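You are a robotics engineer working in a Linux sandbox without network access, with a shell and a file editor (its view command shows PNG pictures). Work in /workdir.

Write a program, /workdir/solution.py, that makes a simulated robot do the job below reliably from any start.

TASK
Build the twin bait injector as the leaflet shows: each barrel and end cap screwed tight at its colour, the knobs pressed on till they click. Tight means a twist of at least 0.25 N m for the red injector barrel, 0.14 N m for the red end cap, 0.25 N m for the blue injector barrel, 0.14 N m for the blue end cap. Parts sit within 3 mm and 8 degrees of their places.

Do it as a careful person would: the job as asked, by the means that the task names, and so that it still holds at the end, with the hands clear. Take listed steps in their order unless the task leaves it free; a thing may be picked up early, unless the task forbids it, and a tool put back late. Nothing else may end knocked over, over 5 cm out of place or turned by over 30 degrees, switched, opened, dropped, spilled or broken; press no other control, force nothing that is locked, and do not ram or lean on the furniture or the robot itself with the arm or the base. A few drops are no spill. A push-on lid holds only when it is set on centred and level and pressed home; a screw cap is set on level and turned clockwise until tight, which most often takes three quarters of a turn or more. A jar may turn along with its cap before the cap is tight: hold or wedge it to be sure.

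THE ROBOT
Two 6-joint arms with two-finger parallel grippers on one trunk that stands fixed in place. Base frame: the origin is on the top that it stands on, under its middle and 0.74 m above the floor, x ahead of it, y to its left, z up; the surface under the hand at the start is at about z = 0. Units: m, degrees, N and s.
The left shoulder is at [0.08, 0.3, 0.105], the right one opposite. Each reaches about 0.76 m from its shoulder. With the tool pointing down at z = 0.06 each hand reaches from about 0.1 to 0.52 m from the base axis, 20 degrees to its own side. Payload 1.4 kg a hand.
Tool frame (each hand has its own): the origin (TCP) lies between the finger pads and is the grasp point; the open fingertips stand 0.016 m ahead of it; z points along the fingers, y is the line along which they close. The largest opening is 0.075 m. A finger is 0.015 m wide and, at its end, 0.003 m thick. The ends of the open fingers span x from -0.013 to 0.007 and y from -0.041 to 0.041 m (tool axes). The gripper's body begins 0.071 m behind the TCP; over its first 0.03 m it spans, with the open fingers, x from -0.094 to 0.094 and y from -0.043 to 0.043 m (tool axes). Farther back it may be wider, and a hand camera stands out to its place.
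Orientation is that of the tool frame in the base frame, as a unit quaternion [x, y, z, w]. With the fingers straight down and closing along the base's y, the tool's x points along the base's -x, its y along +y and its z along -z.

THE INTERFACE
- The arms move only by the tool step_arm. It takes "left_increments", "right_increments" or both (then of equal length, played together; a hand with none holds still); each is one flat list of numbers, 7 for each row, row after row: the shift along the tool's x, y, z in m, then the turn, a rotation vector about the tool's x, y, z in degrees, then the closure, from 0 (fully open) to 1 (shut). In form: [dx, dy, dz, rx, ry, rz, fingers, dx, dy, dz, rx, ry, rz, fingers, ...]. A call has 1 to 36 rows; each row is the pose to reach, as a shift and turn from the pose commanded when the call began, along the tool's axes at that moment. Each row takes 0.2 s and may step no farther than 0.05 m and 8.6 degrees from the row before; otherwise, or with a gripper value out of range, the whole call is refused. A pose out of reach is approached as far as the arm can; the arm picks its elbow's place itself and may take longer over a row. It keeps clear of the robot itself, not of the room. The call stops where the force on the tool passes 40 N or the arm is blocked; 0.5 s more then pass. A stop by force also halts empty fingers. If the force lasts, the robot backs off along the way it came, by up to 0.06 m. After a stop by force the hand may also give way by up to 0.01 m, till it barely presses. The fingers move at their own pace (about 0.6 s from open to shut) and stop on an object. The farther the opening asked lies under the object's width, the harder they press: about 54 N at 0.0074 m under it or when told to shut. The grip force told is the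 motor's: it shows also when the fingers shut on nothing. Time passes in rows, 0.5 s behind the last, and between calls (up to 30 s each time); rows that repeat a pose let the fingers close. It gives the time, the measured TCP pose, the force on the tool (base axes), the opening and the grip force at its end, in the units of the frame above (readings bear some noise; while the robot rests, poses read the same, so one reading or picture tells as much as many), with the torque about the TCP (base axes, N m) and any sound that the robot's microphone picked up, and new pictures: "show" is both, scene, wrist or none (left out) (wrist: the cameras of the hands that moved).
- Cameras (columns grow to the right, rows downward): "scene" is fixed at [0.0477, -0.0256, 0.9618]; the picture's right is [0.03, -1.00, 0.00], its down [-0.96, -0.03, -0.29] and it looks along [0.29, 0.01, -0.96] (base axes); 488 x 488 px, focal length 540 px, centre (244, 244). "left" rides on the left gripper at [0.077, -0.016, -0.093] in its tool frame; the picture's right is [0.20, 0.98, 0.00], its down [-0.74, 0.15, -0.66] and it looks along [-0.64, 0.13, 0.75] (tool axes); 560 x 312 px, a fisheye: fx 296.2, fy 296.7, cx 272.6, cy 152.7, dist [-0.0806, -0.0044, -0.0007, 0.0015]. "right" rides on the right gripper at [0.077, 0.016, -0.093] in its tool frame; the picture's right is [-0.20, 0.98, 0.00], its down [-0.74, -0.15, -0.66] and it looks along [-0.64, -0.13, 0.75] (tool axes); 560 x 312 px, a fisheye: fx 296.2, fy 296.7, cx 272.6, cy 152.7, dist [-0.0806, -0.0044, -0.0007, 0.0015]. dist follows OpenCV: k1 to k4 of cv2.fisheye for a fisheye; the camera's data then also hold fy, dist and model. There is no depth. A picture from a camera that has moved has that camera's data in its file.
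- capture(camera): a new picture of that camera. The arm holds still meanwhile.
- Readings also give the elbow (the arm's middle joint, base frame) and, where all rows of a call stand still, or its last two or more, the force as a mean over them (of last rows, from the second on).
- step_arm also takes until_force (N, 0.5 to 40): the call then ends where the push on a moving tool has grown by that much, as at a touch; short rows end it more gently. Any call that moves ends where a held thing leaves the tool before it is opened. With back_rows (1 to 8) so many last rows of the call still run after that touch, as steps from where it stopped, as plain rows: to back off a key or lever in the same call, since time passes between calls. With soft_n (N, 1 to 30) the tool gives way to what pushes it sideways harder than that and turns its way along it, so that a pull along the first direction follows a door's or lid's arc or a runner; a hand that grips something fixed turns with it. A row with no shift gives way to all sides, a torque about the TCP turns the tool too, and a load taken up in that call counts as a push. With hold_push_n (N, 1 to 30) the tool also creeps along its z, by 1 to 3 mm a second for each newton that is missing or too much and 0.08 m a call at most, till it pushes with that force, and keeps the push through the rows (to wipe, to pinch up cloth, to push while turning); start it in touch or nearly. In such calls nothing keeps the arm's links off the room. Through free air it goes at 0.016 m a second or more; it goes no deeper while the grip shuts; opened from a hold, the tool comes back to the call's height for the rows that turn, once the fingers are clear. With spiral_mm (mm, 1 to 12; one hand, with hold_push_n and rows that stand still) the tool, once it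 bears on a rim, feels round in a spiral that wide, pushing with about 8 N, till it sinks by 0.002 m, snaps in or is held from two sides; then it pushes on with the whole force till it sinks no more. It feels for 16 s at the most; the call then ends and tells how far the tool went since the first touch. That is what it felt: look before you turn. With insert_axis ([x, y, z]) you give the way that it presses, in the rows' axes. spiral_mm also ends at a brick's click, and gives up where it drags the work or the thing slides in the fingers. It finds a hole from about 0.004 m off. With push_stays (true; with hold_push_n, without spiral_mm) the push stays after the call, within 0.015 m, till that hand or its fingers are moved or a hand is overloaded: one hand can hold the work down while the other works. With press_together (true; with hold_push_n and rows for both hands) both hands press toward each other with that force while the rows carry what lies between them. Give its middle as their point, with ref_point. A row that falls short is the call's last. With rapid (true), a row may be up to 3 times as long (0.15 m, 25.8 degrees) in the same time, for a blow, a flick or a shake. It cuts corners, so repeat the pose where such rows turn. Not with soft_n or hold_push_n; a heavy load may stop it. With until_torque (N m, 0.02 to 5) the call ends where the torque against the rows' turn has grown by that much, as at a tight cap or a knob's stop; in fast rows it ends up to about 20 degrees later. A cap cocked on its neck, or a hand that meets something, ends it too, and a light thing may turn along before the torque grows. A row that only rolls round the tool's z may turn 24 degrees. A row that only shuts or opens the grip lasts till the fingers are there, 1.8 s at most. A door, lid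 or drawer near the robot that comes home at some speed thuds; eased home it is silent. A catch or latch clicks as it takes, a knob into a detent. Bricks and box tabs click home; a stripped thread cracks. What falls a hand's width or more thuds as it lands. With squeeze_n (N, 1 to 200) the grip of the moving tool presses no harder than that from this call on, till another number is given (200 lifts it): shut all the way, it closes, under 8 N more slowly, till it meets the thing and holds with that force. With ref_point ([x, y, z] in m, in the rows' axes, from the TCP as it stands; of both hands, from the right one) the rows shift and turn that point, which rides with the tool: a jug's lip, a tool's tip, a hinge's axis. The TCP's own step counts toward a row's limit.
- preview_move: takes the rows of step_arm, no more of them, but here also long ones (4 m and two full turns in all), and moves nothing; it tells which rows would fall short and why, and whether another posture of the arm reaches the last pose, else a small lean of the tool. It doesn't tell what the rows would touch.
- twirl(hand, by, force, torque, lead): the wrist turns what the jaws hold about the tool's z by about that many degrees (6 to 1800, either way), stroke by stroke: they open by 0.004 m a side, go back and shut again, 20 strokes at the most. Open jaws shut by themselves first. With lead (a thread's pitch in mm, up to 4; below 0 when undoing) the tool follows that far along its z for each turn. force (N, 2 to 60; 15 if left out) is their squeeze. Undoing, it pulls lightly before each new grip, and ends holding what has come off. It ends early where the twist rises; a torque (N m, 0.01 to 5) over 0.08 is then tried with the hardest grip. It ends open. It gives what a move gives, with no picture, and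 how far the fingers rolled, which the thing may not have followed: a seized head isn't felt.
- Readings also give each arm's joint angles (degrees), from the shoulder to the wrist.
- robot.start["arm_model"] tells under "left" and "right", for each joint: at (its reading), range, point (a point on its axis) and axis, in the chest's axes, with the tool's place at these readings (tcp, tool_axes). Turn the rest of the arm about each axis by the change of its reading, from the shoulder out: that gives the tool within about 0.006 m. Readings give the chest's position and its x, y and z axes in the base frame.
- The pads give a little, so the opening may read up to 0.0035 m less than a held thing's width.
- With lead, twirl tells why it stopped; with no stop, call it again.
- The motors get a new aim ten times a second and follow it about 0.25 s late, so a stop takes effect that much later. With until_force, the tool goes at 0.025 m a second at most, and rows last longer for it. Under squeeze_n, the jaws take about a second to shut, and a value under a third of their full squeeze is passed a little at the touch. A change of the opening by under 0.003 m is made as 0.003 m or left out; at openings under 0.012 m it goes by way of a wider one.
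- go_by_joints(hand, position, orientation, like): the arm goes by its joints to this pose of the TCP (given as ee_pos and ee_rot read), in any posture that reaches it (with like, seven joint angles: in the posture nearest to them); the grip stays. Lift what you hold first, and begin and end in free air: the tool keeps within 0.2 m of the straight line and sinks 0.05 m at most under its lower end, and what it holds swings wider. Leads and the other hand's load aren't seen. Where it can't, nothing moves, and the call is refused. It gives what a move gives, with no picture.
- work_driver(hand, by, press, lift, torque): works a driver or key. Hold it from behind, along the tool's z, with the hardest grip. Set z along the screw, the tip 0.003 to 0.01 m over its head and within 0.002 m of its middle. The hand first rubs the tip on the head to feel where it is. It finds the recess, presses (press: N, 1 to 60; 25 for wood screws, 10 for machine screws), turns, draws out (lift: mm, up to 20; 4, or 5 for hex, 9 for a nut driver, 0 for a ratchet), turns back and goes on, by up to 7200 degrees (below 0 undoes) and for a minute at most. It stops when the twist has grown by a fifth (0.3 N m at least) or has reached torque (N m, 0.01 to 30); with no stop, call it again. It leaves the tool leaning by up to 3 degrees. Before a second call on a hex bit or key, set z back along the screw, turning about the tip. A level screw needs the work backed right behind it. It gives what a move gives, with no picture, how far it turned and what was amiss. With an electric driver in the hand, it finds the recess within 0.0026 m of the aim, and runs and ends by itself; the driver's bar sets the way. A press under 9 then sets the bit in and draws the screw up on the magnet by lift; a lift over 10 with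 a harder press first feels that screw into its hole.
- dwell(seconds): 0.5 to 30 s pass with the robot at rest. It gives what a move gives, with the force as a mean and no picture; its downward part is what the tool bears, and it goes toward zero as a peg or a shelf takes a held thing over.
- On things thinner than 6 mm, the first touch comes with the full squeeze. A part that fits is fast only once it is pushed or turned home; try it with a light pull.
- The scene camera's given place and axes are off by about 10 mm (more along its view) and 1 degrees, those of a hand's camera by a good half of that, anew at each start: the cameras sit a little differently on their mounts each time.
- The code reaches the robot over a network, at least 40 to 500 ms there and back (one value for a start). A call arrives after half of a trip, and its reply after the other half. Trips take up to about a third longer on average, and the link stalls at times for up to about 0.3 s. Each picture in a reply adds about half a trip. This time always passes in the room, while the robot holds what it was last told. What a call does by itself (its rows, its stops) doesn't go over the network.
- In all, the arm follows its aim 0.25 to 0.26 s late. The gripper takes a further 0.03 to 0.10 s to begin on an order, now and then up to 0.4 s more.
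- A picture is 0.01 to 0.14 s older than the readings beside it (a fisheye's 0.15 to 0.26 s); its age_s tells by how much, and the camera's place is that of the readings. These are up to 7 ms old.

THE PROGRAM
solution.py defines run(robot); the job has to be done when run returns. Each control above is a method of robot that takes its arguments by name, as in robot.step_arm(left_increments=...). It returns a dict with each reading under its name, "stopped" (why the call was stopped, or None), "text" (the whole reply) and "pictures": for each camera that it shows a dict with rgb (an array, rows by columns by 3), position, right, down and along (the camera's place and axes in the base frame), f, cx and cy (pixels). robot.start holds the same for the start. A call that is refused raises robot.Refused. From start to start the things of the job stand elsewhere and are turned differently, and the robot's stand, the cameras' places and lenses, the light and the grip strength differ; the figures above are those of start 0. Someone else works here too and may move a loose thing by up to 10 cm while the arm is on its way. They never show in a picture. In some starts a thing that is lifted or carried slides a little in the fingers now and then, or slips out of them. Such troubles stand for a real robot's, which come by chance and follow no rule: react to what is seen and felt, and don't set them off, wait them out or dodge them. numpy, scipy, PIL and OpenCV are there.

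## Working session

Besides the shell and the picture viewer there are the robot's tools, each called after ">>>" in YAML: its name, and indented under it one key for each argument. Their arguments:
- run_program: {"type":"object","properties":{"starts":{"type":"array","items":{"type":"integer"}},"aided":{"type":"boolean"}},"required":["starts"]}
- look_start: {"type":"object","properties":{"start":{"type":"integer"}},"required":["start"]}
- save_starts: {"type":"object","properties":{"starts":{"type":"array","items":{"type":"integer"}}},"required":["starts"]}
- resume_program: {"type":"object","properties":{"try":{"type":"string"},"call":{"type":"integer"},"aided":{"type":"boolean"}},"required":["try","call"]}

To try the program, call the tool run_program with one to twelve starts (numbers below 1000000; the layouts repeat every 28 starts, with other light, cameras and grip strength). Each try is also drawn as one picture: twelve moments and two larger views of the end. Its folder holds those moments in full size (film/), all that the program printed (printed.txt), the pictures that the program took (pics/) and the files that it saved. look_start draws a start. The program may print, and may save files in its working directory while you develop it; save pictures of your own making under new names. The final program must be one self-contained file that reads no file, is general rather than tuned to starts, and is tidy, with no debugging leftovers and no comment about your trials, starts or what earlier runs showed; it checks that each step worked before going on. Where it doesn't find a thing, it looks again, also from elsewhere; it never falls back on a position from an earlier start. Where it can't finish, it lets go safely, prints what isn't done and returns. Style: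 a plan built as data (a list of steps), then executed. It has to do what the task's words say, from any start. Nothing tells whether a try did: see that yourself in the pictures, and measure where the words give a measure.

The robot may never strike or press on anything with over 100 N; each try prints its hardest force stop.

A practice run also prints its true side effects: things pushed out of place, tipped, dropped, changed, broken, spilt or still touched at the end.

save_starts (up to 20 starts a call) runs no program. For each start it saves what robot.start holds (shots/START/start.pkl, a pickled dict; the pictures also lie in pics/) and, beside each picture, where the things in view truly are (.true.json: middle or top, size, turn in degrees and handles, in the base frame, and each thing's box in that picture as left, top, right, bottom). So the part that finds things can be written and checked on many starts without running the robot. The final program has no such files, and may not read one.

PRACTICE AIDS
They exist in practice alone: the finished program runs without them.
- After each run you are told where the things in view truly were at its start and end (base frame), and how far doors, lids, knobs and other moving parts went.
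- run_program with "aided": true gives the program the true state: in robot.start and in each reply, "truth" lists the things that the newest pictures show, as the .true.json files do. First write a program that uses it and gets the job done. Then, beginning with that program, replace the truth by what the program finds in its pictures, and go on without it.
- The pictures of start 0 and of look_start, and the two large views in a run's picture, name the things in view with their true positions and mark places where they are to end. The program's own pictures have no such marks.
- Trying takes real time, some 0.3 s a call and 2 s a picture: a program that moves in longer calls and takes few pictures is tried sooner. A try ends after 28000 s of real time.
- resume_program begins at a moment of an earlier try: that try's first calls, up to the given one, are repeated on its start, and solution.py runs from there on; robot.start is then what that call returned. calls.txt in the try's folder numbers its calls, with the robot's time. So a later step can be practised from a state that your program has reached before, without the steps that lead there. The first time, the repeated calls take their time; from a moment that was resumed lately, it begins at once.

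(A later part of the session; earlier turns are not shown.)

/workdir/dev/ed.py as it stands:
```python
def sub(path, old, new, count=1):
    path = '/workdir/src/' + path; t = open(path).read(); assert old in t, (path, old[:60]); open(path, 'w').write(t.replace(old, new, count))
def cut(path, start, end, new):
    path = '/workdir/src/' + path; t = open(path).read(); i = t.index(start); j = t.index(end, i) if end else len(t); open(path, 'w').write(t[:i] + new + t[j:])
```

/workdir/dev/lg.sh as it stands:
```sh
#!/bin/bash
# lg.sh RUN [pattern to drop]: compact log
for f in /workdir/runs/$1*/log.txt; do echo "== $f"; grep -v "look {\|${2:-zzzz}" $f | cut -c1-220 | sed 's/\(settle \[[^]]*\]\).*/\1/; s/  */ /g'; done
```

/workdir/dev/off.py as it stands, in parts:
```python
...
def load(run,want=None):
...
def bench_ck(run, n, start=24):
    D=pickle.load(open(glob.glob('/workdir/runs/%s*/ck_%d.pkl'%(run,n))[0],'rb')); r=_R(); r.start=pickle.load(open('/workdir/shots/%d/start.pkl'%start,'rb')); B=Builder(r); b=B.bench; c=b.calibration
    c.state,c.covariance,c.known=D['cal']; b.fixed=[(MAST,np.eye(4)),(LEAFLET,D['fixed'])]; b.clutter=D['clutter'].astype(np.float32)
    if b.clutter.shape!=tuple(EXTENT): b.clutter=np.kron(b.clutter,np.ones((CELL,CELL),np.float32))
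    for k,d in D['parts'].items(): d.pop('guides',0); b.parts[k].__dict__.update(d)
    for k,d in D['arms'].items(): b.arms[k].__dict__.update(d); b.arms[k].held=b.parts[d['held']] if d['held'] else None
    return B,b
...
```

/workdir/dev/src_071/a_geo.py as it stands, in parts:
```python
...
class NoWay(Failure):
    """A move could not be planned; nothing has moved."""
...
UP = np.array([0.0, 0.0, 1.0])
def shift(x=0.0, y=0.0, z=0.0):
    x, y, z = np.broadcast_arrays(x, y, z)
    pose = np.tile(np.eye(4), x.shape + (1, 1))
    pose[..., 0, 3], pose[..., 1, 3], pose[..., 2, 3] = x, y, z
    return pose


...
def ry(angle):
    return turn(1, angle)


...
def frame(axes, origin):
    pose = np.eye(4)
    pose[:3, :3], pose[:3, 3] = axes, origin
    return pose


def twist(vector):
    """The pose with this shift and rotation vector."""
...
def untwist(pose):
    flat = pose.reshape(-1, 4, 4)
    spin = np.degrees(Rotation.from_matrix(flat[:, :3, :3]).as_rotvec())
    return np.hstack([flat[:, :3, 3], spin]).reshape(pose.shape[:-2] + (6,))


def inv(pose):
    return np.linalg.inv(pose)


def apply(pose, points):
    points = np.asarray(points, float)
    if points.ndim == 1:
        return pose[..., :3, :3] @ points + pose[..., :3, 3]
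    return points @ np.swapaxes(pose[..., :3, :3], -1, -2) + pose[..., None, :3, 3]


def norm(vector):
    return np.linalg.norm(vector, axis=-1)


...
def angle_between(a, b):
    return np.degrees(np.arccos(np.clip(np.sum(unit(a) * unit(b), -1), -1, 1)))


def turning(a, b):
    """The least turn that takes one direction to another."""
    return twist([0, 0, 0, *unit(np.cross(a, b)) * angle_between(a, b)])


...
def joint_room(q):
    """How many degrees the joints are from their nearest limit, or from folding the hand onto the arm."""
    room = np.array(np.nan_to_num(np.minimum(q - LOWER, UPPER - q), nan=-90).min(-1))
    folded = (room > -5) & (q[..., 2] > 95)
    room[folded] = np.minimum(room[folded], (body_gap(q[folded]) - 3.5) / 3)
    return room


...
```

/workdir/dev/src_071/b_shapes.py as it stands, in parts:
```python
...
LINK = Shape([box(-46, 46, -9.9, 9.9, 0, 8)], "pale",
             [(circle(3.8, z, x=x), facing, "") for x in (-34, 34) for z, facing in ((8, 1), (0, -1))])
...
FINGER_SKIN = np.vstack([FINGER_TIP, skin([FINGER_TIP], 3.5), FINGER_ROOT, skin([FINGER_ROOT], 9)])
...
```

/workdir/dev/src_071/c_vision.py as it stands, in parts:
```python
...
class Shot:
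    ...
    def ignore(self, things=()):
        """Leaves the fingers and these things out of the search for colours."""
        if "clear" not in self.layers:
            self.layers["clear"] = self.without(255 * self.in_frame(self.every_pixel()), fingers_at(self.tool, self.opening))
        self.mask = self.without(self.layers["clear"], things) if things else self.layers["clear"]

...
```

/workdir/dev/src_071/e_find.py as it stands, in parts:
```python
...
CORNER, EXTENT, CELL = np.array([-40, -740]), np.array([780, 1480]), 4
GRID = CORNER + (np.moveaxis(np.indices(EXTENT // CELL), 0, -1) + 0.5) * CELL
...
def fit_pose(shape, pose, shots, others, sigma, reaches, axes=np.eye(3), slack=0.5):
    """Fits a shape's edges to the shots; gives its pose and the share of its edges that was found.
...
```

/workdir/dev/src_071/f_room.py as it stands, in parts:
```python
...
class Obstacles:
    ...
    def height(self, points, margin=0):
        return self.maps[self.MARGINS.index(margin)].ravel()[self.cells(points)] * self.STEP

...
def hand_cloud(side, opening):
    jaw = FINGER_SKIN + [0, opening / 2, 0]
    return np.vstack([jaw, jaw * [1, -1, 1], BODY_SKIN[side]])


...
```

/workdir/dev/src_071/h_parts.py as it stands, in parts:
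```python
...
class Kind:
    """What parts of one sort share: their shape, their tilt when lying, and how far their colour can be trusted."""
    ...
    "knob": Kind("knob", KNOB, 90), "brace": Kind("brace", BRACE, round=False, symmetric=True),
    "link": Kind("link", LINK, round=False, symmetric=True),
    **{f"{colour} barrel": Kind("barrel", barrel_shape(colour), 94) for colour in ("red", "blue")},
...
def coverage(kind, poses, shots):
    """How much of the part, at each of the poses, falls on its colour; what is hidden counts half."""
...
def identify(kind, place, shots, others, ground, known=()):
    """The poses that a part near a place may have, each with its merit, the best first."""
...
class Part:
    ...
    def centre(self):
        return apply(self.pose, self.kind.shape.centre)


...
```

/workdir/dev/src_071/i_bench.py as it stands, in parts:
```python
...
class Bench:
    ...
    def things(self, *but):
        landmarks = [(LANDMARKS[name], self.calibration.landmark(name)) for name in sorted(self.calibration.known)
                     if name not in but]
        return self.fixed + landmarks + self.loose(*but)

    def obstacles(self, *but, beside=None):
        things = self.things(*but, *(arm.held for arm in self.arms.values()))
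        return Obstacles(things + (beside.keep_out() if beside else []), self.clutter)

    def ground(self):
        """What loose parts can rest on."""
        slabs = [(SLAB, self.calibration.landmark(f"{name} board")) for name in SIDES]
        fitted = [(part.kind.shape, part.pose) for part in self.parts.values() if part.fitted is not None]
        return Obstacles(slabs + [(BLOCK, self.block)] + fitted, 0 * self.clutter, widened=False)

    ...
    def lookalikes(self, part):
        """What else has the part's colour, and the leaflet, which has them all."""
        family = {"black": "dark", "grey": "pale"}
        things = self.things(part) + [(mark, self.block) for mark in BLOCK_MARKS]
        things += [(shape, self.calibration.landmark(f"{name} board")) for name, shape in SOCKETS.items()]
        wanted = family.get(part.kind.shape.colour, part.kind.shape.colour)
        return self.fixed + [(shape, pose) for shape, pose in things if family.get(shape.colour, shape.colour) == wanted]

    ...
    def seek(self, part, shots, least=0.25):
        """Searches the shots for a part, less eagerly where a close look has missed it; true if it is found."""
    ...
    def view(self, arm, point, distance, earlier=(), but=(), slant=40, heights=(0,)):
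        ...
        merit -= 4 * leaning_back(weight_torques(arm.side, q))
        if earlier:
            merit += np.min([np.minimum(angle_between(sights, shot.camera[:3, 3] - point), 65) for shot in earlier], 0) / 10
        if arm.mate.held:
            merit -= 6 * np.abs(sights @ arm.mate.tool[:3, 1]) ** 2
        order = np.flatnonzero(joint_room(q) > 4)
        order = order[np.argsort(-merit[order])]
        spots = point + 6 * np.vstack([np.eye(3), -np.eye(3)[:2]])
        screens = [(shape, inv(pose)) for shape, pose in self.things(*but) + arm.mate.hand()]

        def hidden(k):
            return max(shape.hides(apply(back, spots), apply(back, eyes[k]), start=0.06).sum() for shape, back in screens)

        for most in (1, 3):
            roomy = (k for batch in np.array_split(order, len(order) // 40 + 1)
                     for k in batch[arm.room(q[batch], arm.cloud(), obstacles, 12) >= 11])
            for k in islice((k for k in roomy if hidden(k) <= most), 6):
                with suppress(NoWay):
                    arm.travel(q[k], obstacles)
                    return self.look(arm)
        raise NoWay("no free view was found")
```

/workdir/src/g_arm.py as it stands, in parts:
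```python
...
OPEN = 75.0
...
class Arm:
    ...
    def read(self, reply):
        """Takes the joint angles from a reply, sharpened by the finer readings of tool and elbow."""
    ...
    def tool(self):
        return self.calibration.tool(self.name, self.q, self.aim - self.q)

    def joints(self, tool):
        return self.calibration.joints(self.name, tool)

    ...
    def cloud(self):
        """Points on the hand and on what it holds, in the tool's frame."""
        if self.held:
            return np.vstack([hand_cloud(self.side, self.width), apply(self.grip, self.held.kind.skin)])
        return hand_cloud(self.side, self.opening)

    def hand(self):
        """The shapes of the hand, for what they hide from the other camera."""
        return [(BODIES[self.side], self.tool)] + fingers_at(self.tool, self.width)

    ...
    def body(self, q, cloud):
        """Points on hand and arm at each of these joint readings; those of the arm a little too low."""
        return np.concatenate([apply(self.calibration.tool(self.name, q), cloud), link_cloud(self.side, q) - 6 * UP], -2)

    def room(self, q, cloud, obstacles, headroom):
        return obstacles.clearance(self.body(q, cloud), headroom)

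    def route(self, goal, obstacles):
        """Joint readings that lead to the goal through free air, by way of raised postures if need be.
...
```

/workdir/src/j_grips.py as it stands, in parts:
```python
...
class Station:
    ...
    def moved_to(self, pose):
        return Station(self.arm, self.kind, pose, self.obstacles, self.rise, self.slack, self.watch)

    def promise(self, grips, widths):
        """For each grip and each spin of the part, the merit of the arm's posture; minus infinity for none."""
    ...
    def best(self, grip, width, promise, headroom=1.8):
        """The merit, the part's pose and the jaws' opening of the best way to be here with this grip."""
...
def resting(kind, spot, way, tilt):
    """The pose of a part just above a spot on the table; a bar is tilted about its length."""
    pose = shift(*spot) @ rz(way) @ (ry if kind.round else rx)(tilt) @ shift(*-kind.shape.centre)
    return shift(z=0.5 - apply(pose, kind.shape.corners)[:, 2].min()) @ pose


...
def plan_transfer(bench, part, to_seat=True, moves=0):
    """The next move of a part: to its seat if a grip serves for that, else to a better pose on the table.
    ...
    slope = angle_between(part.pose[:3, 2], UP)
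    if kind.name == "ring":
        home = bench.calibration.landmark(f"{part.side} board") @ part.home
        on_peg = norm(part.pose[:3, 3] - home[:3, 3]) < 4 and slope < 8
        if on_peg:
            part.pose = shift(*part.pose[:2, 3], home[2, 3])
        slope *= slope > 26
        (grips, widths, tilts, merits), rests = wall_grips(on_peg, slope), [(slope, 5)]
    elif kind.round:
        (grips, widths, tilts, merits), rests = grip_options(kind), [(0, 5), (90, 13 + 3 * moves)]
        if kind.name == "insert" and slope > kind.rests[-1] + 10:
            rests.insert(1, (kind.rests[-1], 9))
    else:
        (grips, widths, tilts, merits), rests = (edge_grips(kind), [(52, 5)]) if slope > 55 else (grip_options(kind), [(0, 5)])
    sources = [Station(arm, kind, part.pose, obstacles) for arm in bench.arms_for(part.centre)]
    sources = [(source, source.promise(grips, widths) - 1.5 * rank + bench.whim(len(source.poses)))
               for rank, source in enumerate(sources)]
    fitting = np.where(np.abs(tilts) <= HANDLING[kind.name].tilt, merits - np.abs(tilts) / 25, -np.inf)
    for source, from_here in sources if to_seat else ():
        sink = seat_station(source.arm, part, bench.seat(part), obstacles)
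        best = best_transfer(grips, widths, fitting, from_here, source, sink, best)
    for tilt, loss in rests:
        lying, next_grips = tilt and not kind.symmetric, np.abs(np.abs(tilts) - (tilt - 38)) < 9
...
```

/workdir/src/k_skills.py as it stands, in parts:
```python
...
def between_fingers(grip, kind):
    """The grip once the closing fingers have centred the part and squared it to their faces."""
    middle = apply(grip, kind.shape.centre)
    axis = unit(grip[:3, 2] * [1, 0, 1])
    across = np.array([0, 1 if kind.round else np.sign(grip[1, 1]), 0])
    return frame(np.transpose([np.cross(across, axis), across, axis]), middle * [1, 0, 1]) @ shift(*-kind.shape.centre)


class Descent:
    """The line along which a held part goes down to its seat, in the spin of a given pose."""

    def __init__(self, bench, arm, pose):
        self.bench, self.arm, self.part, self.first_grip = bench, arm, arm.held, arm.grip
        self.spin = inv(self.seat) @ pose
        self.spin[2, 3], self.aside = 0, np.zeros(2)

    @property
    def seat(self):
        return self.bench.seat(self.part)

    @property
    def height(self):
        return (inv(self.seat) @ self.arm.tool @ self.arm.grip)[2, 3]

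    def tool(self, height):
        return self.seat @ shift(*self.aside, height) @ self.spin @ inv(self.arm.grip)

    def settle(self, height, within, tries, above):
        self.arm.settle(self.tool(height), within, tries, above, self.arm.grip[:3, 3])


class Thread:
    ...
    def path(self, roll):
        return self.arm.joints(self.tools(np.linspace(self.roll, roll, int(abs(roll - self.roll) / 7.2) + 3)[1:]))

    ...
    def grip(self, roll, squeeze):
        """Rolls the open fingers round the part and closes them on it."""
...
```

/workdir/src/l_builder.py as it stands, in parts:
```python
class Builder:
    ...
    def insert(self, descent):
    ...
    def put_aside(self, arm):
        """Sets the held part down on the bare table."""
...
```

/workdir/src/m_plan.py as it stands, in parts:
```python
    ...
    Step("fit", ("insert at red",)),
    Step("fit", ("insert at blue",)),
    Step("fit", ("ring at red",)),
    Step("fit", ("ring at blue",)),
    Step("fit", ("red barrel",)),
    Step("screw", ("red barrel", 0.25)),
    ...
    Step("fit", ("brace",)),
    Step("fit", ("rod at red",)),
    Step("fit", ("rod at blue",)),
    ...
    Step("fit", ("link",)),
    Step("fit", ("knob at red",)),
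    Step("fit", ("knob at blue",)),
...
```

```bash
cd /workdir; cat > /tmp/q.py <<'E'
import os; os.environ['OMP_NUM_THREADS']='1'
exec(open('/workdir/dev/off.py').read())
log=lambda *a:None
B,b=bench_ck('071_start128',799); p=b.parts['link']
groups=[(801,803),(801,803,805,807),(857,859),(900,902),(900,902,904,906),(910,912),(914,916),(918,920,922),(975,977),(1018,1020),(1024,1026)]
cal,S,D=load('071_start128',lambda n:any(n in g for g in groups)); S={s.n:s for s in S}
for g in groups:
    shots=[S[n] for n in g if n in S]
    for s in shots: s.ignore(b.lookalikes(p))
    o=[]
    for matt in (1,0.4):
        p.kind.matt=matt
        fits=identify(p.kind,np.array([298,-249,22.]) if g[0]>810 else p.centre,shots,b.things(p),b.ground(),[p.pose])
        merit,pose=fits[0]; rival=max([m for m,odd in fits if angle_between(odd[:3,2],pose[:3,2])>25 and angle_between(odd[:3,2],pose[:3,2])<155],default=0)
        o.append('%.2f r%.2f tilt %.0f c %s cov %.2f sh %.2f'%(merit,rival,angle_between(pose[:3,2],UP),np.round(apply(pose,p.kind.shape.centre),1),coverage(p.kind,pose,shots),fit_pose(p.kind.shape,pose,shots,b.things(p),(1,1,1,1,1,1),(2,1.5))[1]))
    print(g,' | '.join(o))
E
python3 /tmp/q.py; sed -n '/^def fit_pose/,$p' src/e_find.py; sed -n '/def edges/,/^def /p' src/c_vision.py; sed -n 138,142p src/b_shapes.py
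```

```text
(801, 803) 0.42 r0.23 tilt 0 c [ 289.3 -250.2   24.5] cov 0.51 sh 0.95 | 0.73 r0.28 tilt 0 c [ 289.3 -250.2   24.5] cov 0.51 sh 0.95
(801, 803, 805, 807) 0.50 r0.23 tilt 0 c [ 289.4 -250.2   24.5] cov 0.59 sh 0.96 | 0.76 r0.27 tilt 0 c [ 289.4 -250.2   24.5] cov 0.59 sh 0.96
(857, 859) -0.12 r-0.16 tilt 13 c [ 220.1 -222.9    2.2] cov 0.42 sh 0.07 | 0.06 r0.03 tilt 32 c [ 292.8 -276.    24. ] cov 0.30 sh 0.29
(900, 902) 0.05 r-0.04 tilt 5 c [ 293.1 -247.9   28.1] cov 0.37 sh 0.47 | 0.25 r0.11 tilt 5 c [ 293.1 -247.9   28.1] cov 0.37 sh 0.47
(900, 902, 904, 906) -0.03 r-0.10 tilt 5 c [ 292.8 -248.    27.4] cov 0.33 sh 0.41 | 0.17 r0.03 tilt 5 c [ 292.8 -248.    27.4] cov 0.33 sh 0.41
(910, 912) 0.15 r0.00 tilt 1 c [ 295.2 -261.2   21. ] cov 0.48 sh 0.39 | 0.29 r0.00 tilt 1 c [ 295.2 -261.2   21. ] cov 0.48 sh 0.39
(914, 916) 0.08 r0.00 tilt 5 c [ 294.3 -164.3    5.9] cov 0.50 sh 0.17 | 0.13 r0.00 tilt 5 c [ 294.3 -164.3    5.9] cov 0.50 sh 0.17
(918, 920, 922) 0.14 r0.01 tilt 78 c [ 296.  -257.    24.6] cov 0.53 sh 0.38 | 0.23 r0.18 tilt 78 c [ 296.  -257.    24.6] cov 0.53 sh 0.38
(975, 977) -0.05 r-0.09 tilt 24 c [ 311.9 -246.3   23.1] cov 0.31 sh 0.44 | 0.21 r0.05 tilt 24 c [ 311.9 -246.3   23.1] cov 0.31 sh 0.44
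(1018, 1020) 0.10 r0.07 tilt 76 c [ 298.5 -254.5   34.5] cov 0.51 sh 0.25 | 0.21 r0.19 tilt 2 c [ 292.7 -253.1   25.9] cov 0.44 sh 0.28
(1024, 1026) 0.00 r-0.12 tilt 84 c [ 303.  -272.    27.3] cov 0.41 sh 0.37 | 0.18 r0.14 tilt 84 c [ 303.  -272.    27.3] cov 0.41 sh 0.37
def fit_pose(shape, pose, shots, others, sigma, reaches, axes=np.eye(3), slack=0.5):
    """Fits a shape's edges to the shots; gives its pose and the share of its edges that was found.

    Sigma is the doubt about the given pose, along and about the axes; slack is that of the cameras' places.
    """
    pivot = frame(axes, apply(pose, shape.centre))
    doubts = np.concatenate([sigma, np.full(3 * len(shots), slack)])
    unknowns, prior = np.zeros(len(doubts)), np.diag(1 / doubts ** 2)
    seen_from = [(inv(shot.camera), others + fingers_at(shot.tool, shot.opening)) for shot in shots]
    seen_from = [(view, [(other, view @ place) for other, place in near]) for view, near in seen_from]
    groups, sought = [], 0
    for reach in reaches:
        poses = pivot @ twist(unknowns[:6] + 1e-3 * np.vstack([np.zeros(6), np.eye(6)])) @ inv(pivot) @ pose
        change = untwist(inv(poses[0]) @ poses[1:]).T / 1e-3
        groups, sought = [], 0
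        for k, (shot, (view, near)) in enumerate(zip(shots, seen_from)):
            own = slice(6 + 3 * k, 9 + 3 * k)
            found, offsets, count = shot.edges(shape, view @ shift(*unknowns[own]) @ poses[0], reach, near)
            rows = np.zeros((len(found), len(unknowns)))
            rows[:, :6], rows[:, own] = found @ change, found[:, :3] @ poses[0, :3, :3].T
            groups.append((rows, offsets))
            sought += count
        unknowns += robust_step(groups, prior, unknowns, reach)[0]
    share = sum(np.sum(np.abs(offsets) < 0.7) for _, offsets in groups) / max(sought, 12)
    return pivot @ twist(unknowns[:6]) @ inv(pivot) @ pose, share


def refit_pose(shape, pose, shots, others, sigma, axes=np.eye(3)):
    """Fits a shape that should be about where it was; only if that fails does it look farther, and from poses around."""
    best = fit_pose(shape, pose, shots, others, sigma, (3, 3, 2, 1.5), axes, 0.15)
    if best[1] > 0.65:
        return best
    wide = np.multiply(sigma, 3)
    best = max([best] + [fit_pose(shape, pose, shots, others, wide, reaches, axes, 0.15)
                         for reaches in ((7, 5, 3, 2, 1.5), (18, 12, 8, 5, 3, 2, 1.5))], key=lambda fit: fit[1])
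    if best[1] > 0.62:
        return best
    pivot = frame(axes, apply(pose, shape.centre))
    around = pivot @ twist(np.random.default_rng(0).uniform(-1.7, 1.7, (14, 6)) * wide) @ inv(pivot)
    starts = np.concatenate([around, shift(z=np.array([-32, -24, -16, -8, 8, 16]))]) @ pose
    far = max((fit_pose(shape, start, shots, others, wide, (7, 5, 3, 2, 1.5), axes, 0.15) for start in starts), key=lambda fit: fit[1])
    return far if far[1] > best[1] + 0.1 else best
    def edges(self, shape, view, reach, others):
        """Seeks the shape's edges within reach pixels of where the view (camera from shape) puts them.

        Gives how each sample moves across its edge with a twist of the shape, how far off its edge
        lies, and how many were sought. A long reach goes by colour, a short one by contrast.
        """
        chosen, outline = self.visible_edges(shape, view, others)
        colours = np.where(outline, shape.colour, shape.inside[chosen])
        if reach > 3:
            chosen, colours = chosen[colours != ""], colours[colours != ""]
        points = shape.points[chosen]
        uv = self.project(apply(view, points))
        moves = np.stack([self.project(apply(view, points + 0.01 * axis)) - uv for axis in np.eye(3)], 2) / 0.01
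        tangent = unit(np.einsum("nij,nj->ni", moves, shape.tangents[chosen]))
        normal = tangent[:, ::-1] * [1, -1]
        slope = np.einsum("ni,nij->nj", normal, moves)
        sign = np.where(np.sum(slope * shape.outward[chosen], 1) < 0, -1, 1)[:, None]
        normal, slope = normal * sign, slope * sign
        steps = np.arange(-reach - 1.5, reach + 1.6, 0.5)
        lines = (uv[:, None, None] + steps[:, None] * normal[:, None, None]
                 + np.array([-1, 0, 1])[:, None, None] * tangent[:, None, None])
        if reach > 3:
            profile = np.zeros(lines.shape[::2])
            for colour in set(colours):
                profile[colours == colour] = sample(self.layer(colour), lines[colours == colour]).mean(1)
            contrast = 40 * (profile[:, :-4] - profile[:, 4:])
            steps = steps[2:-2]
        else:
            profile = self.colours(lines).mean(1)
            contrast = norm(profile[:, 2:] - profile[:, :-2])
            steps = steps[1:-1]
        offset, strength = best_peaks(contrast, steps, reach)
        found = strength > 7
        rows = np.hstack([slope, np.radians(np.cross(points, slope))])
        return rows[found], offset[found], len(chosen)


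def best_peaks(contrast, steps, reach):
BRACE = Shape([np.vstack([cylinder(22, 0, 8, x=x) for x in (-34, 34)])], "dark",
              [(circle(17.15, z, x=x), facing, "") for x in (-34, 34) for z, facing in ((8, 1), (0, -1))])
LINK = Shape([box(-46, 46, -9.9, 9.9, 0, 8)], "pale",
             [(circle(3.8, z, x=x), facing, "") for x in (-34, 34) for z, facing in ((8, 1), (0, -1))])
```

```bash
cd /workdir; python3 - <<'E'
import sys; sys.path.insert(0,'/workdir/dev')
from ed import *
sub('h_parts.py','Kind("link", LINK, round=False, symmetric=True)','Kind("link", LINK, 90, round=False, symmetric=True, matt=0.4)')
E
cat > /tmp/q.py <<'E'
import os; os.environ['OMP_NUM_THREADS']='1'
exec(open('/workdir/dev/off.py').read())
log=lambda *a:None
B,b=bench_ck('071_start128',799); p=b.parts['link']
pairs=[((815,856),(857,859)),((860,899),(900,902)),((860,899),(910,912)),((935,974),(975,977)),((978,1017),(1018,1020)),((1040,1082),(1083,1085)),((1086,1125),(1126,1128))]
for (a,z),g in pairs:
    cal,S,D=load('071_start128',lambda n:a<=n<=z or n in g)
    ov=[s for s in S if a<=s.n<=z]; p.missed_at=[]
    if not b.seek(p,ov): print('none'); continue
    o='seek %.2f %s tilt %.0f'%(p.score,np.round(p.centre),angle_between(p.pose[:3,2],UP))
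    shots=[s for s in S if s.n in g]
    for s in shots: s.ignore(b.lookalikes(p))
    fits=identify(p.kind,p.centre,shots,b.things(p),b.ground(),[p.pose])
    merit,pose=fits[0]; rival=max([m for m,odd in fits if angle_between(odd[:3,2],pose[:3,2])>25],default=0)
    print(o,'| %.2f r%.2f tilt %.0f c %s'%(merit,rival,angle_between(pose[:3,2],UP),np.round(apply(pose,p.kind.shape.centre),1)))
    if merit>.55: good=pose
p.pose=good; t0=time.time(); t=plan_transfer(b,p); print(t.merit,untwist(t.grip),t.opening,t.sink.pose,untwist(t.start@inv(t.grip)),time.time()-t0)
E
python3 /tmp/q.py
```

```text
seek 0.69 [ 301. -243.   32.] tilt 87 | 0.13 r0.03 tilt 12 c [ 313.8 -250.2   24.3]
seek 0.72 [ 300. -249.   21.] tilt 89 | 0.76 r0.12 tilt 90 c [ 298.8 -249.    22.8]
seek 0.72 [ 300. -249.   21.] tilt 89 | 0.63 r0.22 tilt 90 c [ 298.6 -248.6   23.1]
seek 0.78 [ 301. -249.   24.] tilt 87 | 0.61 r0.22 tilt 90 c [ 299.  -249.4   22.5]
seek 0.67 [ 300. -249.   24.] tilt 85 | 0.66 r0.00 tilt 90 c [ 298.7 -249.1   22.3]
seek 0.54 [ 300. -249.   21.] tilt 88 | 0.65 r0.31 tilt 90 c [ 299.  -248.9   21.9]
seek 0.79 [ 301. -249.   24.] tilt 89 | 0.61 r0.21 tilt 89 c [ 299.6 -249.    22.7]
-4.556531497308045 [  -0.      4.     15.6    -0.    127.28 -127.28] 24.0 [[   1.      0.      0.    334.  ]
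 [   0.      0.62   -0.79 -418.85]
 [   0.      0.79    0.62    8.3 ]
 [   0.      0.      0.      1.  ]] [ 299.33 -248.86   38.25 -117.1   136.28   -1.59] 0.24679207801818848
```

```bash
cd /workdir; grep -n "def turning" -A6 src/a_geo.py; python3 - <<'E'
import sys; sys.path.insert(0,'/workdir/dev')
from ed import *
cut('k_skills.py','    middle = apply(grip, kind.shape.centre)\n','\n\nclass Descent','''    if kind.round:
        squared = ry(np.degrees(np.arctan2(grip[0, 2], grip[2, 2])))
    else:
        across = grip[:3, np.argmax(np.abs(grip[1, :3]))]
        squared = turning(across, np.array([0, np.sign(across[1]), 0])) @ grip
    return frame(squared[:3, :3], apply(grip, kind.shape.centre) * [1, 0, 1]) @ shift(*-kind.shape.centre)
''')
E
sed -n 16,30p src/k_skills.py
cat > /tmp/q.py <<'E'
import os; os.environ['OMP_NUM_THREADS']='1'
exec(open('/workdir/dev/off.py').read())
log=lambda *a:None
B,b=bench_ck('071_start115',112); p=b.parts['insert at blue']
p.pose=resting(p.kind,(322,-446),45,90); print(p.pose[:3,3])
for m in range(4):
    t0=time.time(); t=plan_transfer(b,p,moves=m); print(m,round(t.merit,1),t.sink.watch,untwist(t.grip),'tilt',angle_between(t.sink.pose[:3,2],UP),t.sink.pose[:3,3],round(time.time()-t0,1))
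    if t.sink.watch: break
    p.pose=t.sink.pose
# put aside
class Done(Exception): pass
def fake(arm,station):
    width=arm.width+1
    for higher in (0,2,4):
        raised=station.moved_to(shift(z=higher)@station.pose)
        _,pose,opening=raised.best(arm.grip,width,raised.promise(arm.grip[None],np.array([width]))[0],0.3)
        if pose is not None: return 'tilt %.0f low %.1f lean %.0f'%(angle_between(pose[:3,2],UP),apply(pose,station.kind.rim)[:,2].min(),angle_between((pose@inv(arm.grip))[:3,2],-UP))
    raise NoWay('x')
B.set_down=fake; arm=b.arms['left']
for name,g,w in [('brace',[2,0,9,0,-165,0],44),('brace',[2,0,4,0,-175,0],44),('red cap',[1.2,0,7.9,0,-160,0],41.3),('red cap',[1.2,0,7.9,0,-124,0],41.3),('red cap',[1.2,0,7.9,0,164,0],41.3),('link',[0,4,15.6,0,127.28,-127.28],8),('rod at red',[0,0,80,0,170,0],12),('rod at red',[0,0,-60,0,20,0],12),('ring at red',[0,14.7,16,0,180,0],5),('red barrel',[30,0,8,0,-95,0],32.7),('knob at red',[0,0,12,0,150,0],24)]:
    arm.held=b.parts[name]; arm.grip=twist(np.array(g,float)); arm.width=w; t0=time.time()
    try: print(name,g,B.put_aside(arm),round(time.time()-t0,1))
    except NoWay as e: print(name,g,e,round(time.time()-t0,1))
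E
python3 /tmp/q.py
```

```text
108:def turning(a, b):
109-    """The least turn that takes one direction to another."""
110-    return twist([0, 0, 0, *unit(np.cross(a, b)) * angle_between(a, b)])
111-
112-
113-def about(point, spin):
114-    return shift(*point) @ spin @ shift(*-point)

def between_fingers(grip, kind):
    """The grip once the closing fingers have centred the part and squared it to their faces."""
    if kind.round:
        squared = ry(np.degrees(np.arctan2(grip[0, 2], grip[2, 2])))
    else:
        across = grip[:3, np.argmax(np.abs(grip[1, :3]))]
        squared = turning(across, np.array([0, np.sign(across[1]), 0])) @ grip
    return frame(squared[:3, :3], apply(grip, kind.shape.centre) * [1, 0, 1]) @ shift(*-kind.shape.centre)


class Descent:
    """The line along which a held part goes down to its seat, in the spin of a given pose."""

    def __init__(self, bench, arm, pose):
[ 315.32 -452.68    9.42]
0 -6.7 False [   9.19    0.     13.33   -0.   -105.     -0.  ] tilt 68.0000000000463 [ 315.8  -452.2     4.65] 1.9
1 -3.3 True [  12.64    0.     23.49   -0.   -140.     -0.  ] tilt 0.00011459665254114654 [208.87 -33.74  40.8 ] 0.4
brace [2, 0, 9, 0, -165, 0] tilt 0 low 10.5 lean 15 0.7
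brace [2, 0, 4, 0, -175, 0] tilt 0 low 14.5 lean 5 1.3
red cap [1.2, 0, 7.9, 0, -160, 0] tilt 20 low 2.5 lean 0 0.2
red cap [1.2, 0, 7.9, 0, -124, 0] tilt 20 low 4.5 lean 36 0.2
red cap [1.2, 0, 7.9, 0, 164, 0] tilt 20 low 4.5 lean 4 0.2
link [0, 4, 15.6, 0, 127.28, -127.28] tilt 50 low 0.5 lean 40 0.2
rod at red [0, 0, 80, 0, 170, 0] tilt 0 low 0.5 lean 10 0.2
rod at red [0, 0, -60, 0, 20, 0] tilt 180 low 0.5 lean 20 0.3
ring at red [0, 14.7, 16, 0, 180, 0] tilt 0 low 2.5 lean 0 0.2
red barrel [30, 0, 8, 0, -95, 0] tilt 90 low 0.5 lean 5 0.2
knob at red [0, 0, 12, 0, 150, 0] tilt 75 low 0.5 lean 45 0.2
```

```bash
cd /workdir; for s in 117 138 108 106 105 107 114 120 137; do echo == $s; grep -h "TROUBLE" runs/071_start$s/log.txt | cut -c1-130 | sed 's/  */ /g; s/TROUBLE//; s/Failure//' ; done; grep -B7 "TROUBLE" runs/071_start117/log.txt | cut -c1-150 | sed 's/  */ /g' | head -30
```

```text
== 117
 120 283 54  fit insert at blue NoWay('no free way for the right arm') 
 167 384 71  fit insert at blue NoWay('no free way for the right arm') 
 214 492 90  fit insert at blue NoWay('no free way for the right arm') 
 709 1656 172  fit red cap Slip('stopped in row 8 (left hand): the held thing left the tool; the commanded pose is now th
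1065 2413 205  fit knob at blue ('the knob at blue is not where it was') 
== 138
 290 619 75  fit insert at red ('the insert at red was not found') 
 530 1147 124  fit red barrel ('the left arm fell short') 
 587 1263 131  fit red barrel ('the red barrel was not gripped') 
 642 1380 135  fit red barrel ('the red barrel was not gripped') 
 697 1495 140  fit red barrel ('the red barrel was not gripped') 
 753 1615 146  fit red barrel ('the red barrel was not gripped') 
1098 2417 182  fit rod at blue ('the rod at blue does not sit in its place') 
== 108
 496 1326 76  fit rod at blue ('the block is not where it was') 
== 106
 131 302 41  fit insert at red ('the insert at red does not sit in its place') 
 372 790 92  fit ring at red ('the ring at red does not sit in its place') 
 732 1578 138  screw blue barrel ('the blue barrel is not screwed home') 
 807 1721 147  screw blue barrel ('the blue barrel is not screwed home') 
 881 1844 170  screw blue barrel ('the blue barrel is not screwed home') 
 978 2038 179  fit brace ('the brace jams on its way down') 
 983 2051 179  fit brace NoWay('no place was found for the brace') 
 985 2055 180  fit brace NoWay('no place was found for the brace') 
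 987 2059 181  fit brace NoWay('no place was found for the brace') 
 989 2063 181  fit brace NoWay('no place was found for the brace') 
 991 2068 182  fit brace NoWay('no place was found for the brace') 
== 105
== 107
== 114
== 120
 58 128 24  bring block Slip('stopped in row 20 (left hand): the held thing left the tool; the commanded pose is now t
== 137
 114 266 46 check insert at red 0.68 [-0.02 0.7 -0.62 3.4 0.34 -0.06] ('T', [203, 71, 48], 0)
 115 270 46 CHECKPOINT 115 fit insert at red 235
 115 270 46 STEP fit insert at blue
 118 278 47 look {'right board': 1.0} [206.4 38.86 -90.27]
 120 283 47 look {'right board': 0.9} [206.44 38.87 -90.25]
 120 283 48 inspect insert at blue 2 0.71 0.47 [ 355.44 -178.62 12.26] 2.56 118.5
 120 283 48 plan insert at blue right 1.66 True [206.28 4.62 40.8 ] [ 0.5 0. 25. 0. 180. 0. ]
 120 283 54 TROUBLE fit insert at blue NoWay('no free way for the right arm') 
 163 372 57 STEP fit insert at blue
 165 379 58 look {'right board': 0.98} [206.23 39.14 -90.21]
 167 384 59 look {'right board': 1.0} [206.25 39.13 -90.21]
 167 384 60 inspect insert at blue 2 0.73 0.48 [ 355.72 -178.9 12.04] 2.89 128.73
 167 384 61 plan insert at blue right 1.21 True [206.13 4.88 40.8 ] [ 0.5 0. 25. 0. 180. 0. ]
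 167 384 71 TROUBLE fit insert at blue NoWay('no free way for the right arm') 
 210 479 76 STEP fit insert at blue
 212 487 76 look {'right board': 0.98} [206.25 39.14 -90.23]
 214 492 77 look {} [206.25 39.14 -90.23]
 214 492 78 inspect insert at blue 2 0.76 0.53 [ 355.48 -178.82 11.69] 2.94 75.02
 214 492 79 plan insert at blue right 2.27 True [206.12 4.89 40.8 ] [ 0.5 0. 25. 0. 180. 0. ]
 214 492 90 TROUBLE fit insert at blue NoWay('no free way for the right arm') 
--
 703 1642 171 look {'left board': 1.0} [205.68 39.44 -89.99]
 703 1642 171 inspect red cap 2 0.84 0.6 [363.42 370.46 12.44] 0.79 106.3
 703 1642 172 plan red cap left 0.66 True [205.68 73.69 117.8 ] [ 2.57 0. 18.73 -0. -165. -0. ]
 705 1647 172 look {'left board': 1.0} [205.69 39.44 -89.99]
 705 1647 172 take red cap 0.84 [-0. 0. 0.] [ 0.27 0.2 -0.61]
 707 1652 172 settle [0.71 0.3 0.97] [ 0.14 -0.21 -0.35 0.29 -0.08 0.03]
 708 1654 172 gripped 41.4 17.0 41.6 [-0.99 0. -0.96 0. 0.41 0. ]
 709 1656 172 TROUBLE fit red cap Slip('stopped in row 8 (left hand): the held thing left the tool; the commanded pose is now the measured one') 
--
```

```bash
cd /workdir; cat src/f_room.py | sed -n 1,63p; cat > /tmp/q.py <<'E'
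import os; os.environ['OMP_NUM_THREADS']='1'
exec(open('/workdir/dev/off.py').read())
log=lambda *a:None
B,b=bench_ck('071_start117',115); p=b.parts['insert at blue']; arm=b.arms['right']
cal,S,D=load('071_start117',lambda n:n==120); s=S[0]; arm.q=s.q; arm.aim=s.q+s.strain; print(arm.q,untwist(arm.tool))
p.pose=shift(355.44,-178.62,12.26-1); t=plan_transfer(b,p); arm.opening=t.opening; tool=t.start@inv(t.grip); print(t.merit,t.opening,untwist(tool),arm.joints(tool))
ob=b.obstacles(); top=apply(p.pose,p.kind.rim)[:,2].max(); rise=max(top+32-tool[2,3],30)
for more in (0,30,70):
    g=arm.joints(arm.raised(tool,rise+more)); print(g,arm.room(g[None],arm.cloud(),ob,3),joint_room(g))
    try: print(len(arm.route(g,ob)))
    except NoWay as e: print(e)
print('start room',arm.room(arm.q[None],arm.cloud(),ob,3))
print([(n,np.round(q.centre)) for n,q in b.parts.items() if q.pose is not None and norm(q.centre[:2]-p.centre[:2])<130])
im=np.clip(ob.height(GRID)*1.5,0,255).astype(np.uint8); im=cv2.applyColorMap(im,cv2.COLORMAP_JET)
for q,c in ((arm.q,(255,255,255)),(arm.joints(arm.raised(tool,rise)),(0,0,0))):
    P=arm.body(q[None],arm.cloud())[0]; c2=((P[:,:2]-CORNER)//CELL).astype(int); im[c2[:,0].clip(0,194),c2[:,1].clip(0,369)]=c
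cv2.imwrite('/workdir/v/a.png',cv2.resize(im[::-1,::-1],None,fx=2.5,fy=2.5,interpolation=0))
E
python3 /tmp/q.py
```

```text
# ---------------------------------------------------------------- keeping clear


class Obstacles:
    """A height map of the table top, widened by each of several margins."""
    MARGINS = (0, 1, 2, 4, 7, 11, 16)
    STEP = 0.05

    def __init__(self, things, clutter, widened=True):
        heights = clutter.copy()
        for shape, pose in things:
            for solid in shape.solids:
                self.draw(heights, apply(pose, solid) - [*CORNER, 0])
        self.maps = [np.ceil(heights / self.STEP).astype(np.uint16)]
        for step in np.diff(self.MARGINS) if widened else ():
            disc = norm(np.moveaxis(np.indices((2 * step + 1,) * 2), 0, -1) - step) < step + 0.3
            self.maps.append(cv2.dilate(self.maps[-1], disc.astype(np.uint8)))

    def draw(self, heights, corners):
        low = np.clip(corners[:, :2].min(0).astype(int), 0, EXTENT - 1)
        high = np.clip(corners[:, :2].max(0).astype(int) + 2, 1, EXTENT)
        patch = heights[low[0]:high[0], low[1]:high[1]]
        cells = np.argwhere(np.ones(patch.shape)) + low
        outline = ConvexHull(corners[:, :2]).equations
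        inside = (cells @ outline[:, :2].T + outline[:, 2]).max(1) < 0.3
        roofs = np.unique(ConvexHull(corners).equations.round(4), axis=0)
        roofs = roofs[roofs[:, 2] > 0.02]
        top = (-(cells @ roofs[:, :2].T + roofs[:, 3] - 0.4) / roofs[:, 2]).min(1)
        np.maximum(patch, (np.minimum(top, corners[:, 2].max()) * inside).reshape(patch.shape), out=patch)

    def cells(self, points):
        x, y = (np.clip(points[..., axis] - CORNER[axis] + 0.5, 0, EXTENT[axis] - 1).astype(np.int32)
                for axis in (0, 1))
        return x * EXTENT[1] + y

    def height(self, points, margin=0):
        return self.maps[self.MARGINS.index(margin)].ravel()[self.cells(points)] * self.STEP

    def distances(self, height):
        """For each place of the grid, the distance to the nearest thing that is at least so high."""
        free = (self.height(GRID) < height).astype(np.uint8)
        return np.minimum(cv2.distanceTransform(free, cv2.DIST_L2, 5), 1000) * CELL

    def clearance(self, clouds, headroom):
        """The sideways room of each cloud of points, when lowered by the headroom; -1 where it has none."""
        cells, z = self.cells(clouds).ravel(), (clouds[..., 2] - headroom).ravel() / self.STEP
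        room, close = np.full(len(clouds), float(self.MARGINS[-1])), np.arange(len(cells))
        for heights, less in zip(self.maps[::-1], self.MARGINS[-2::-1] + (-1,)):
            close = close[z[close] < heights.ravel()[cells[close]]]
            room[close // clouds.shape[1]] = less
        return room


def hand_cloud(side, opening):
    jaw = FINGER_SKIN + [0, opening / 2, 0]
    return np.vstack([jaw, jaw * [1, -1, 1], BODY_SKIN[side]])


def link_cloud(side, q):
    frames = chain(side, q)
    return np.concatenate([apply(frames[link], points) for link, points in LINK_SKINS.items()], -2)
[  17.48   26.27   85.16   78.    -19.03 -113.04] [ 416.57 -194.22   65.75  116.53  116.85  -20.56]
1.6493098758777984 33.8 [ 355.35 -178.13   36.26  137.89 -115.7     0.  ] [ 28.75  16.3  107.    59.4   -0.11  66.83]
[ 28.74  14.51 102.21  65.97  -0.11  66.85] [16.] 22.02911749539807
no free way for the right arm
[28.72 13.44 96.64 72.6  -0.11 66.86] [16.] 15.395871228829265
no free way for the right arm
[28.69 13.2  87.84 81.64 -0.11 66.89] [16.] 6.356554450103772
no free way for the right arm
start room [-1.]
[('blue barrel', array([ 412., -203.,   53.])), ('blue cap', array([ 356., -259.,    8.])), ('ring at blue', array([ 288., -190.,   23.])), ('rod at blue', array([ 419., -127.,   67.])), ('link', array([ 236., -146.,   24.])), ('insert at blue', array([ 355., -179.,   21.]))]
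```

```bash
cd /workdir; python3 - <<'E'
import sys; sys.path.insert(0,'/workdir/dev')
from ed import *
sub('i_bench.py','''        screens = [(shape, inv(pose)) for shape, pose in self.things(*but) + arm.mate.hand()]
''','''        screens = [(shape, inv(pose)) for shape, pose in self.things(*but) + arm.mate.hand()]
        any_opening = np.vstack([arm.cloud(), hand_cloud(arm.side, OPEN), FINGER_SKIN])
''')
sub('i_bench.py','batch[arm.room(q[batch], arm.cloud(), obstacles, 12) >= 11]','batch[arm.room(q[batch], any_opening, obstacles, 12) >= 11]')
E
dev/lg.sh 071_start138 "guides\|settle\|CHECKP\|stroke" | sed -n 4,36p | cut -c1-130; echo ...;  dev/lg.sh 071_start138 "guides\|CHECKP\|stroke" | awk '$1>=489 && $1<=700' | cut -c1-190 | head -40; python3 - <<'E'
import json,glob
print(glob.glob('/workdir/runs/071_start138/pics/*true*')[:3])
E
```

```text
 50 88 13 seek red cap 0.79 [363.75 386.02 11.53]
 50 88 14 seek blue barrel 0.8 [ 443.72 -273.69 21.19]
 50 88 15 seek blue cap 0.76 [ 385. -220.21 11.51]
 50 88 17 seek insert at red 0.55 [ 321.79 -284.6 0.04]
 50 88 19 seek knob at red 0.74 [310.37 244.44 12.48]
 50 88 21 seek insert at blue 0.22 [356.95 444.01 14.63]
 50 88 23 seek knob at blue 0.85 [ 378.58 -107.67 12.11]
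 50 88 23 STEP bring block
 50 88 23 block left [ 17. 0. 28. 0. 180. 0.] [359.26 21.06 334.49] [210. 30. 24. -0. -0. -90.]
 58 130 24 (retrack) [ 0.11 0.77 0.26 -0.44 0.21 0.03]
 62 141 24 set down [208.1 24.67 -90.37]
 70 159 28 STEP fit insert at red
 109 234 31 seek insert at red 0.48 [357.06 435.78 0.27]
 113 245 33 inspect insert at red 2 0.53 0.3 [353.34 441.3 3.38] 2.05 141.47
 115 251 34 inspect insert at red 3 0.37 0.24 [353.55 441.7 3.55] 0.15 -56.89
 117 256 35 inspect insert at red 4 0.3 0.21 [355.26 436.76 6.24] 4.5 114.01
 119 261 37 inspect insert at red 5 0.43 0.25 [357.62 436.78 4.3 ] 3.27 -166.23
 119 261 38 seek insert at red 0.34 [357.06 435.78 0.27]
 123 271 39 inspect insert at red 2 0.43 0.31 [355.22 437.29 5.82] 2.58 -173.26
 125 278 40 inspect insert at red 3 0.49 0.29 [355.26 437.95 5.1 ] 2.53 -173.18
 127 283 42 inspect insert at red 4 0.44 0.23 [355.05 437.22 5.13] 2.06 -179.27
 129 290 43 inspect insert at red 5 0.45 0.25 [354.32 437.48 4.77] 1.96 152.06
 129 290 44 seek insert at red 0.24 [357.45 435.61 0.45]
 172 373 49 seek insert at red 0.18 [351.98 440.15 0.31]
 172 373 50 seek insert at red 0.18 [351.98 440.15 0.31]
 210 451 56 seek insert at red 0.24 [355.39 437.25 0.74]
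 210 451 58 seek insert at red 0.24 [355.39 437.25 0.74]
 252 536 66 seek insert at red 0.19 [350.34 443.78 13.49]
 252 536 70 seek insert at red 0.19 [350.34 443.78 13.49]
 290 619 74 seek insert at red 0.21 [355.78 437.9 -4.36]
 290 619 75 TROUBLE fit insert at red Failure('the insert at red was not found') 
 334 703 79 seek insert at red 0.29 [353.71 439.09 0.84]
 334 703 80 STEP fit insert at red
...
 489 1048 116 STEP fit red barrel
 494 1058 117 inspect red barrel 2 0.69 0.56 [462.56 391.01 44.85] 110.75 103.39
 496 1062 118 inspect red barrel 3 0.69 0.46 [462.4 390.8 44.79] 111.13 104.16
 496 1062 121 plan red barrel left -10.03 False [291.95 123.95 19.72] [-18.8 0. 2.6 0. 80. 0. ]
 498 1072 121 take red barrel 0.44 [ 0.38 -0.09 -0.46] [-0.3 -5.26 -0.33]
 500 1078 121 settle [ 0.34 -0.18 1. ]
 501 1080 121 gripped 32.5 27.0 32.7 [-0.66 0. 0.54 0. -0.22 0. ]
 503 1083 121 held 0.68 [-1.54 0.94 -1.26 -0.05 0.74 -0.01]
 506 1089 121 held 0.7 [-0.13 0.45 0.97 0.05 -0.6 0.01]
 514 1108 123 inspect red barrel 2 0.68 0.53 [292.6 128.69 22.16] 93.89 45.13
 514 1108 123 plan red barrel left -5.24 False [334. 62. 0.5] [ 55.06 0. 42.5 -0. -120. -0. ]
 516 1114 124 take red barrel 0.73 [-0.42 0.41 -0.02] [-3.63 -0.29 -1.02]
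 518 1120 124 settle [1.46 0.7 0.13]
 519 1123 124 settle [1.02 0.46 0.43]
 520 1126 124 settle [1.48 0.32 0.39]
 521 1129 124 settle [0.94 0.66 0.55]
 522 1130 124 gripped 31.7 26.6 32.7 [ 0.57 0. -1.16 0. 0.07 0. ]
 524 1133 124 held 0.75 [ 1.42 0.92 -0.81 0.01 0.42 -0.01]
 527 1140 124 held 0.67 [ 0.05 1.02 -0.38 0.29 0.41 -0.05]
 530 1147 124 (short) , approached as far as the arm can: row 1 (row 1: the arm can't take that pose from this posture; short by 0.0 m and 3.0 degrees)
 530 1147 124 TROUBLE fit red barrel Failure('the left arm fell short') 
 575 1231 127 seek red barrel 0.61 [332.41 61.74 -1.3 ]
 575 1231 128 STEP fit red barrel
 579 1242 129 inspect red barrel 2 0.73 0.42 [331.95 62.2 0.91] 0.3 58.7
 579 1242 130 plan red barrel left 2.6 True [208.11 60. 40.6 ] [ -4. 0. 60. 0. 180. 0.]
 581 1246 130 take red barrel 0.72 [-0. 0. 0.] [ 0.45 -0.37 -0.6 ]
 583 1252 131 settle [-1.14 1.18 2.64]
 584 1256 131 settle [-0.76 -0.05 1.52]
 585 1258 131 settle [-0.14 0.07 1.31]
 586 1262 131 settle [-0.45 -0.08 0.82]
 587 1263 131 gripped 37.1 27.7 32.7 [ 0.34 0. -0.81 0. -0.09 0. ]
 587 1263 131 TROUBLE fit red barrel Failure('the red barrel was not gripped') 
 630 1346 133 STEP fit red barrel
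 634 1358 134 inspect red barrel 2 0.7 0.43 [333.76 63.58 0.28] 0.32 138.63
 634 1358 135 plan red barrel left 4.2 True [207.97 59.9 40.6 ] [ -4. 0. 60. 0. 180. 0.]
 636 1364 135 take red barrel 0.76 [ 0. -0. -0.] [-1.48 -1.99 -0.55]
 638 1369 135 settle [-1.74 -0.04 1.85]
 639 1372 135 settle [0.56 0.27 1.88]
 640 1375 135 settle [-1.03 0.22 0.61]
 641 1378 135 settle [0.84 0.53 0.85]
[]
```

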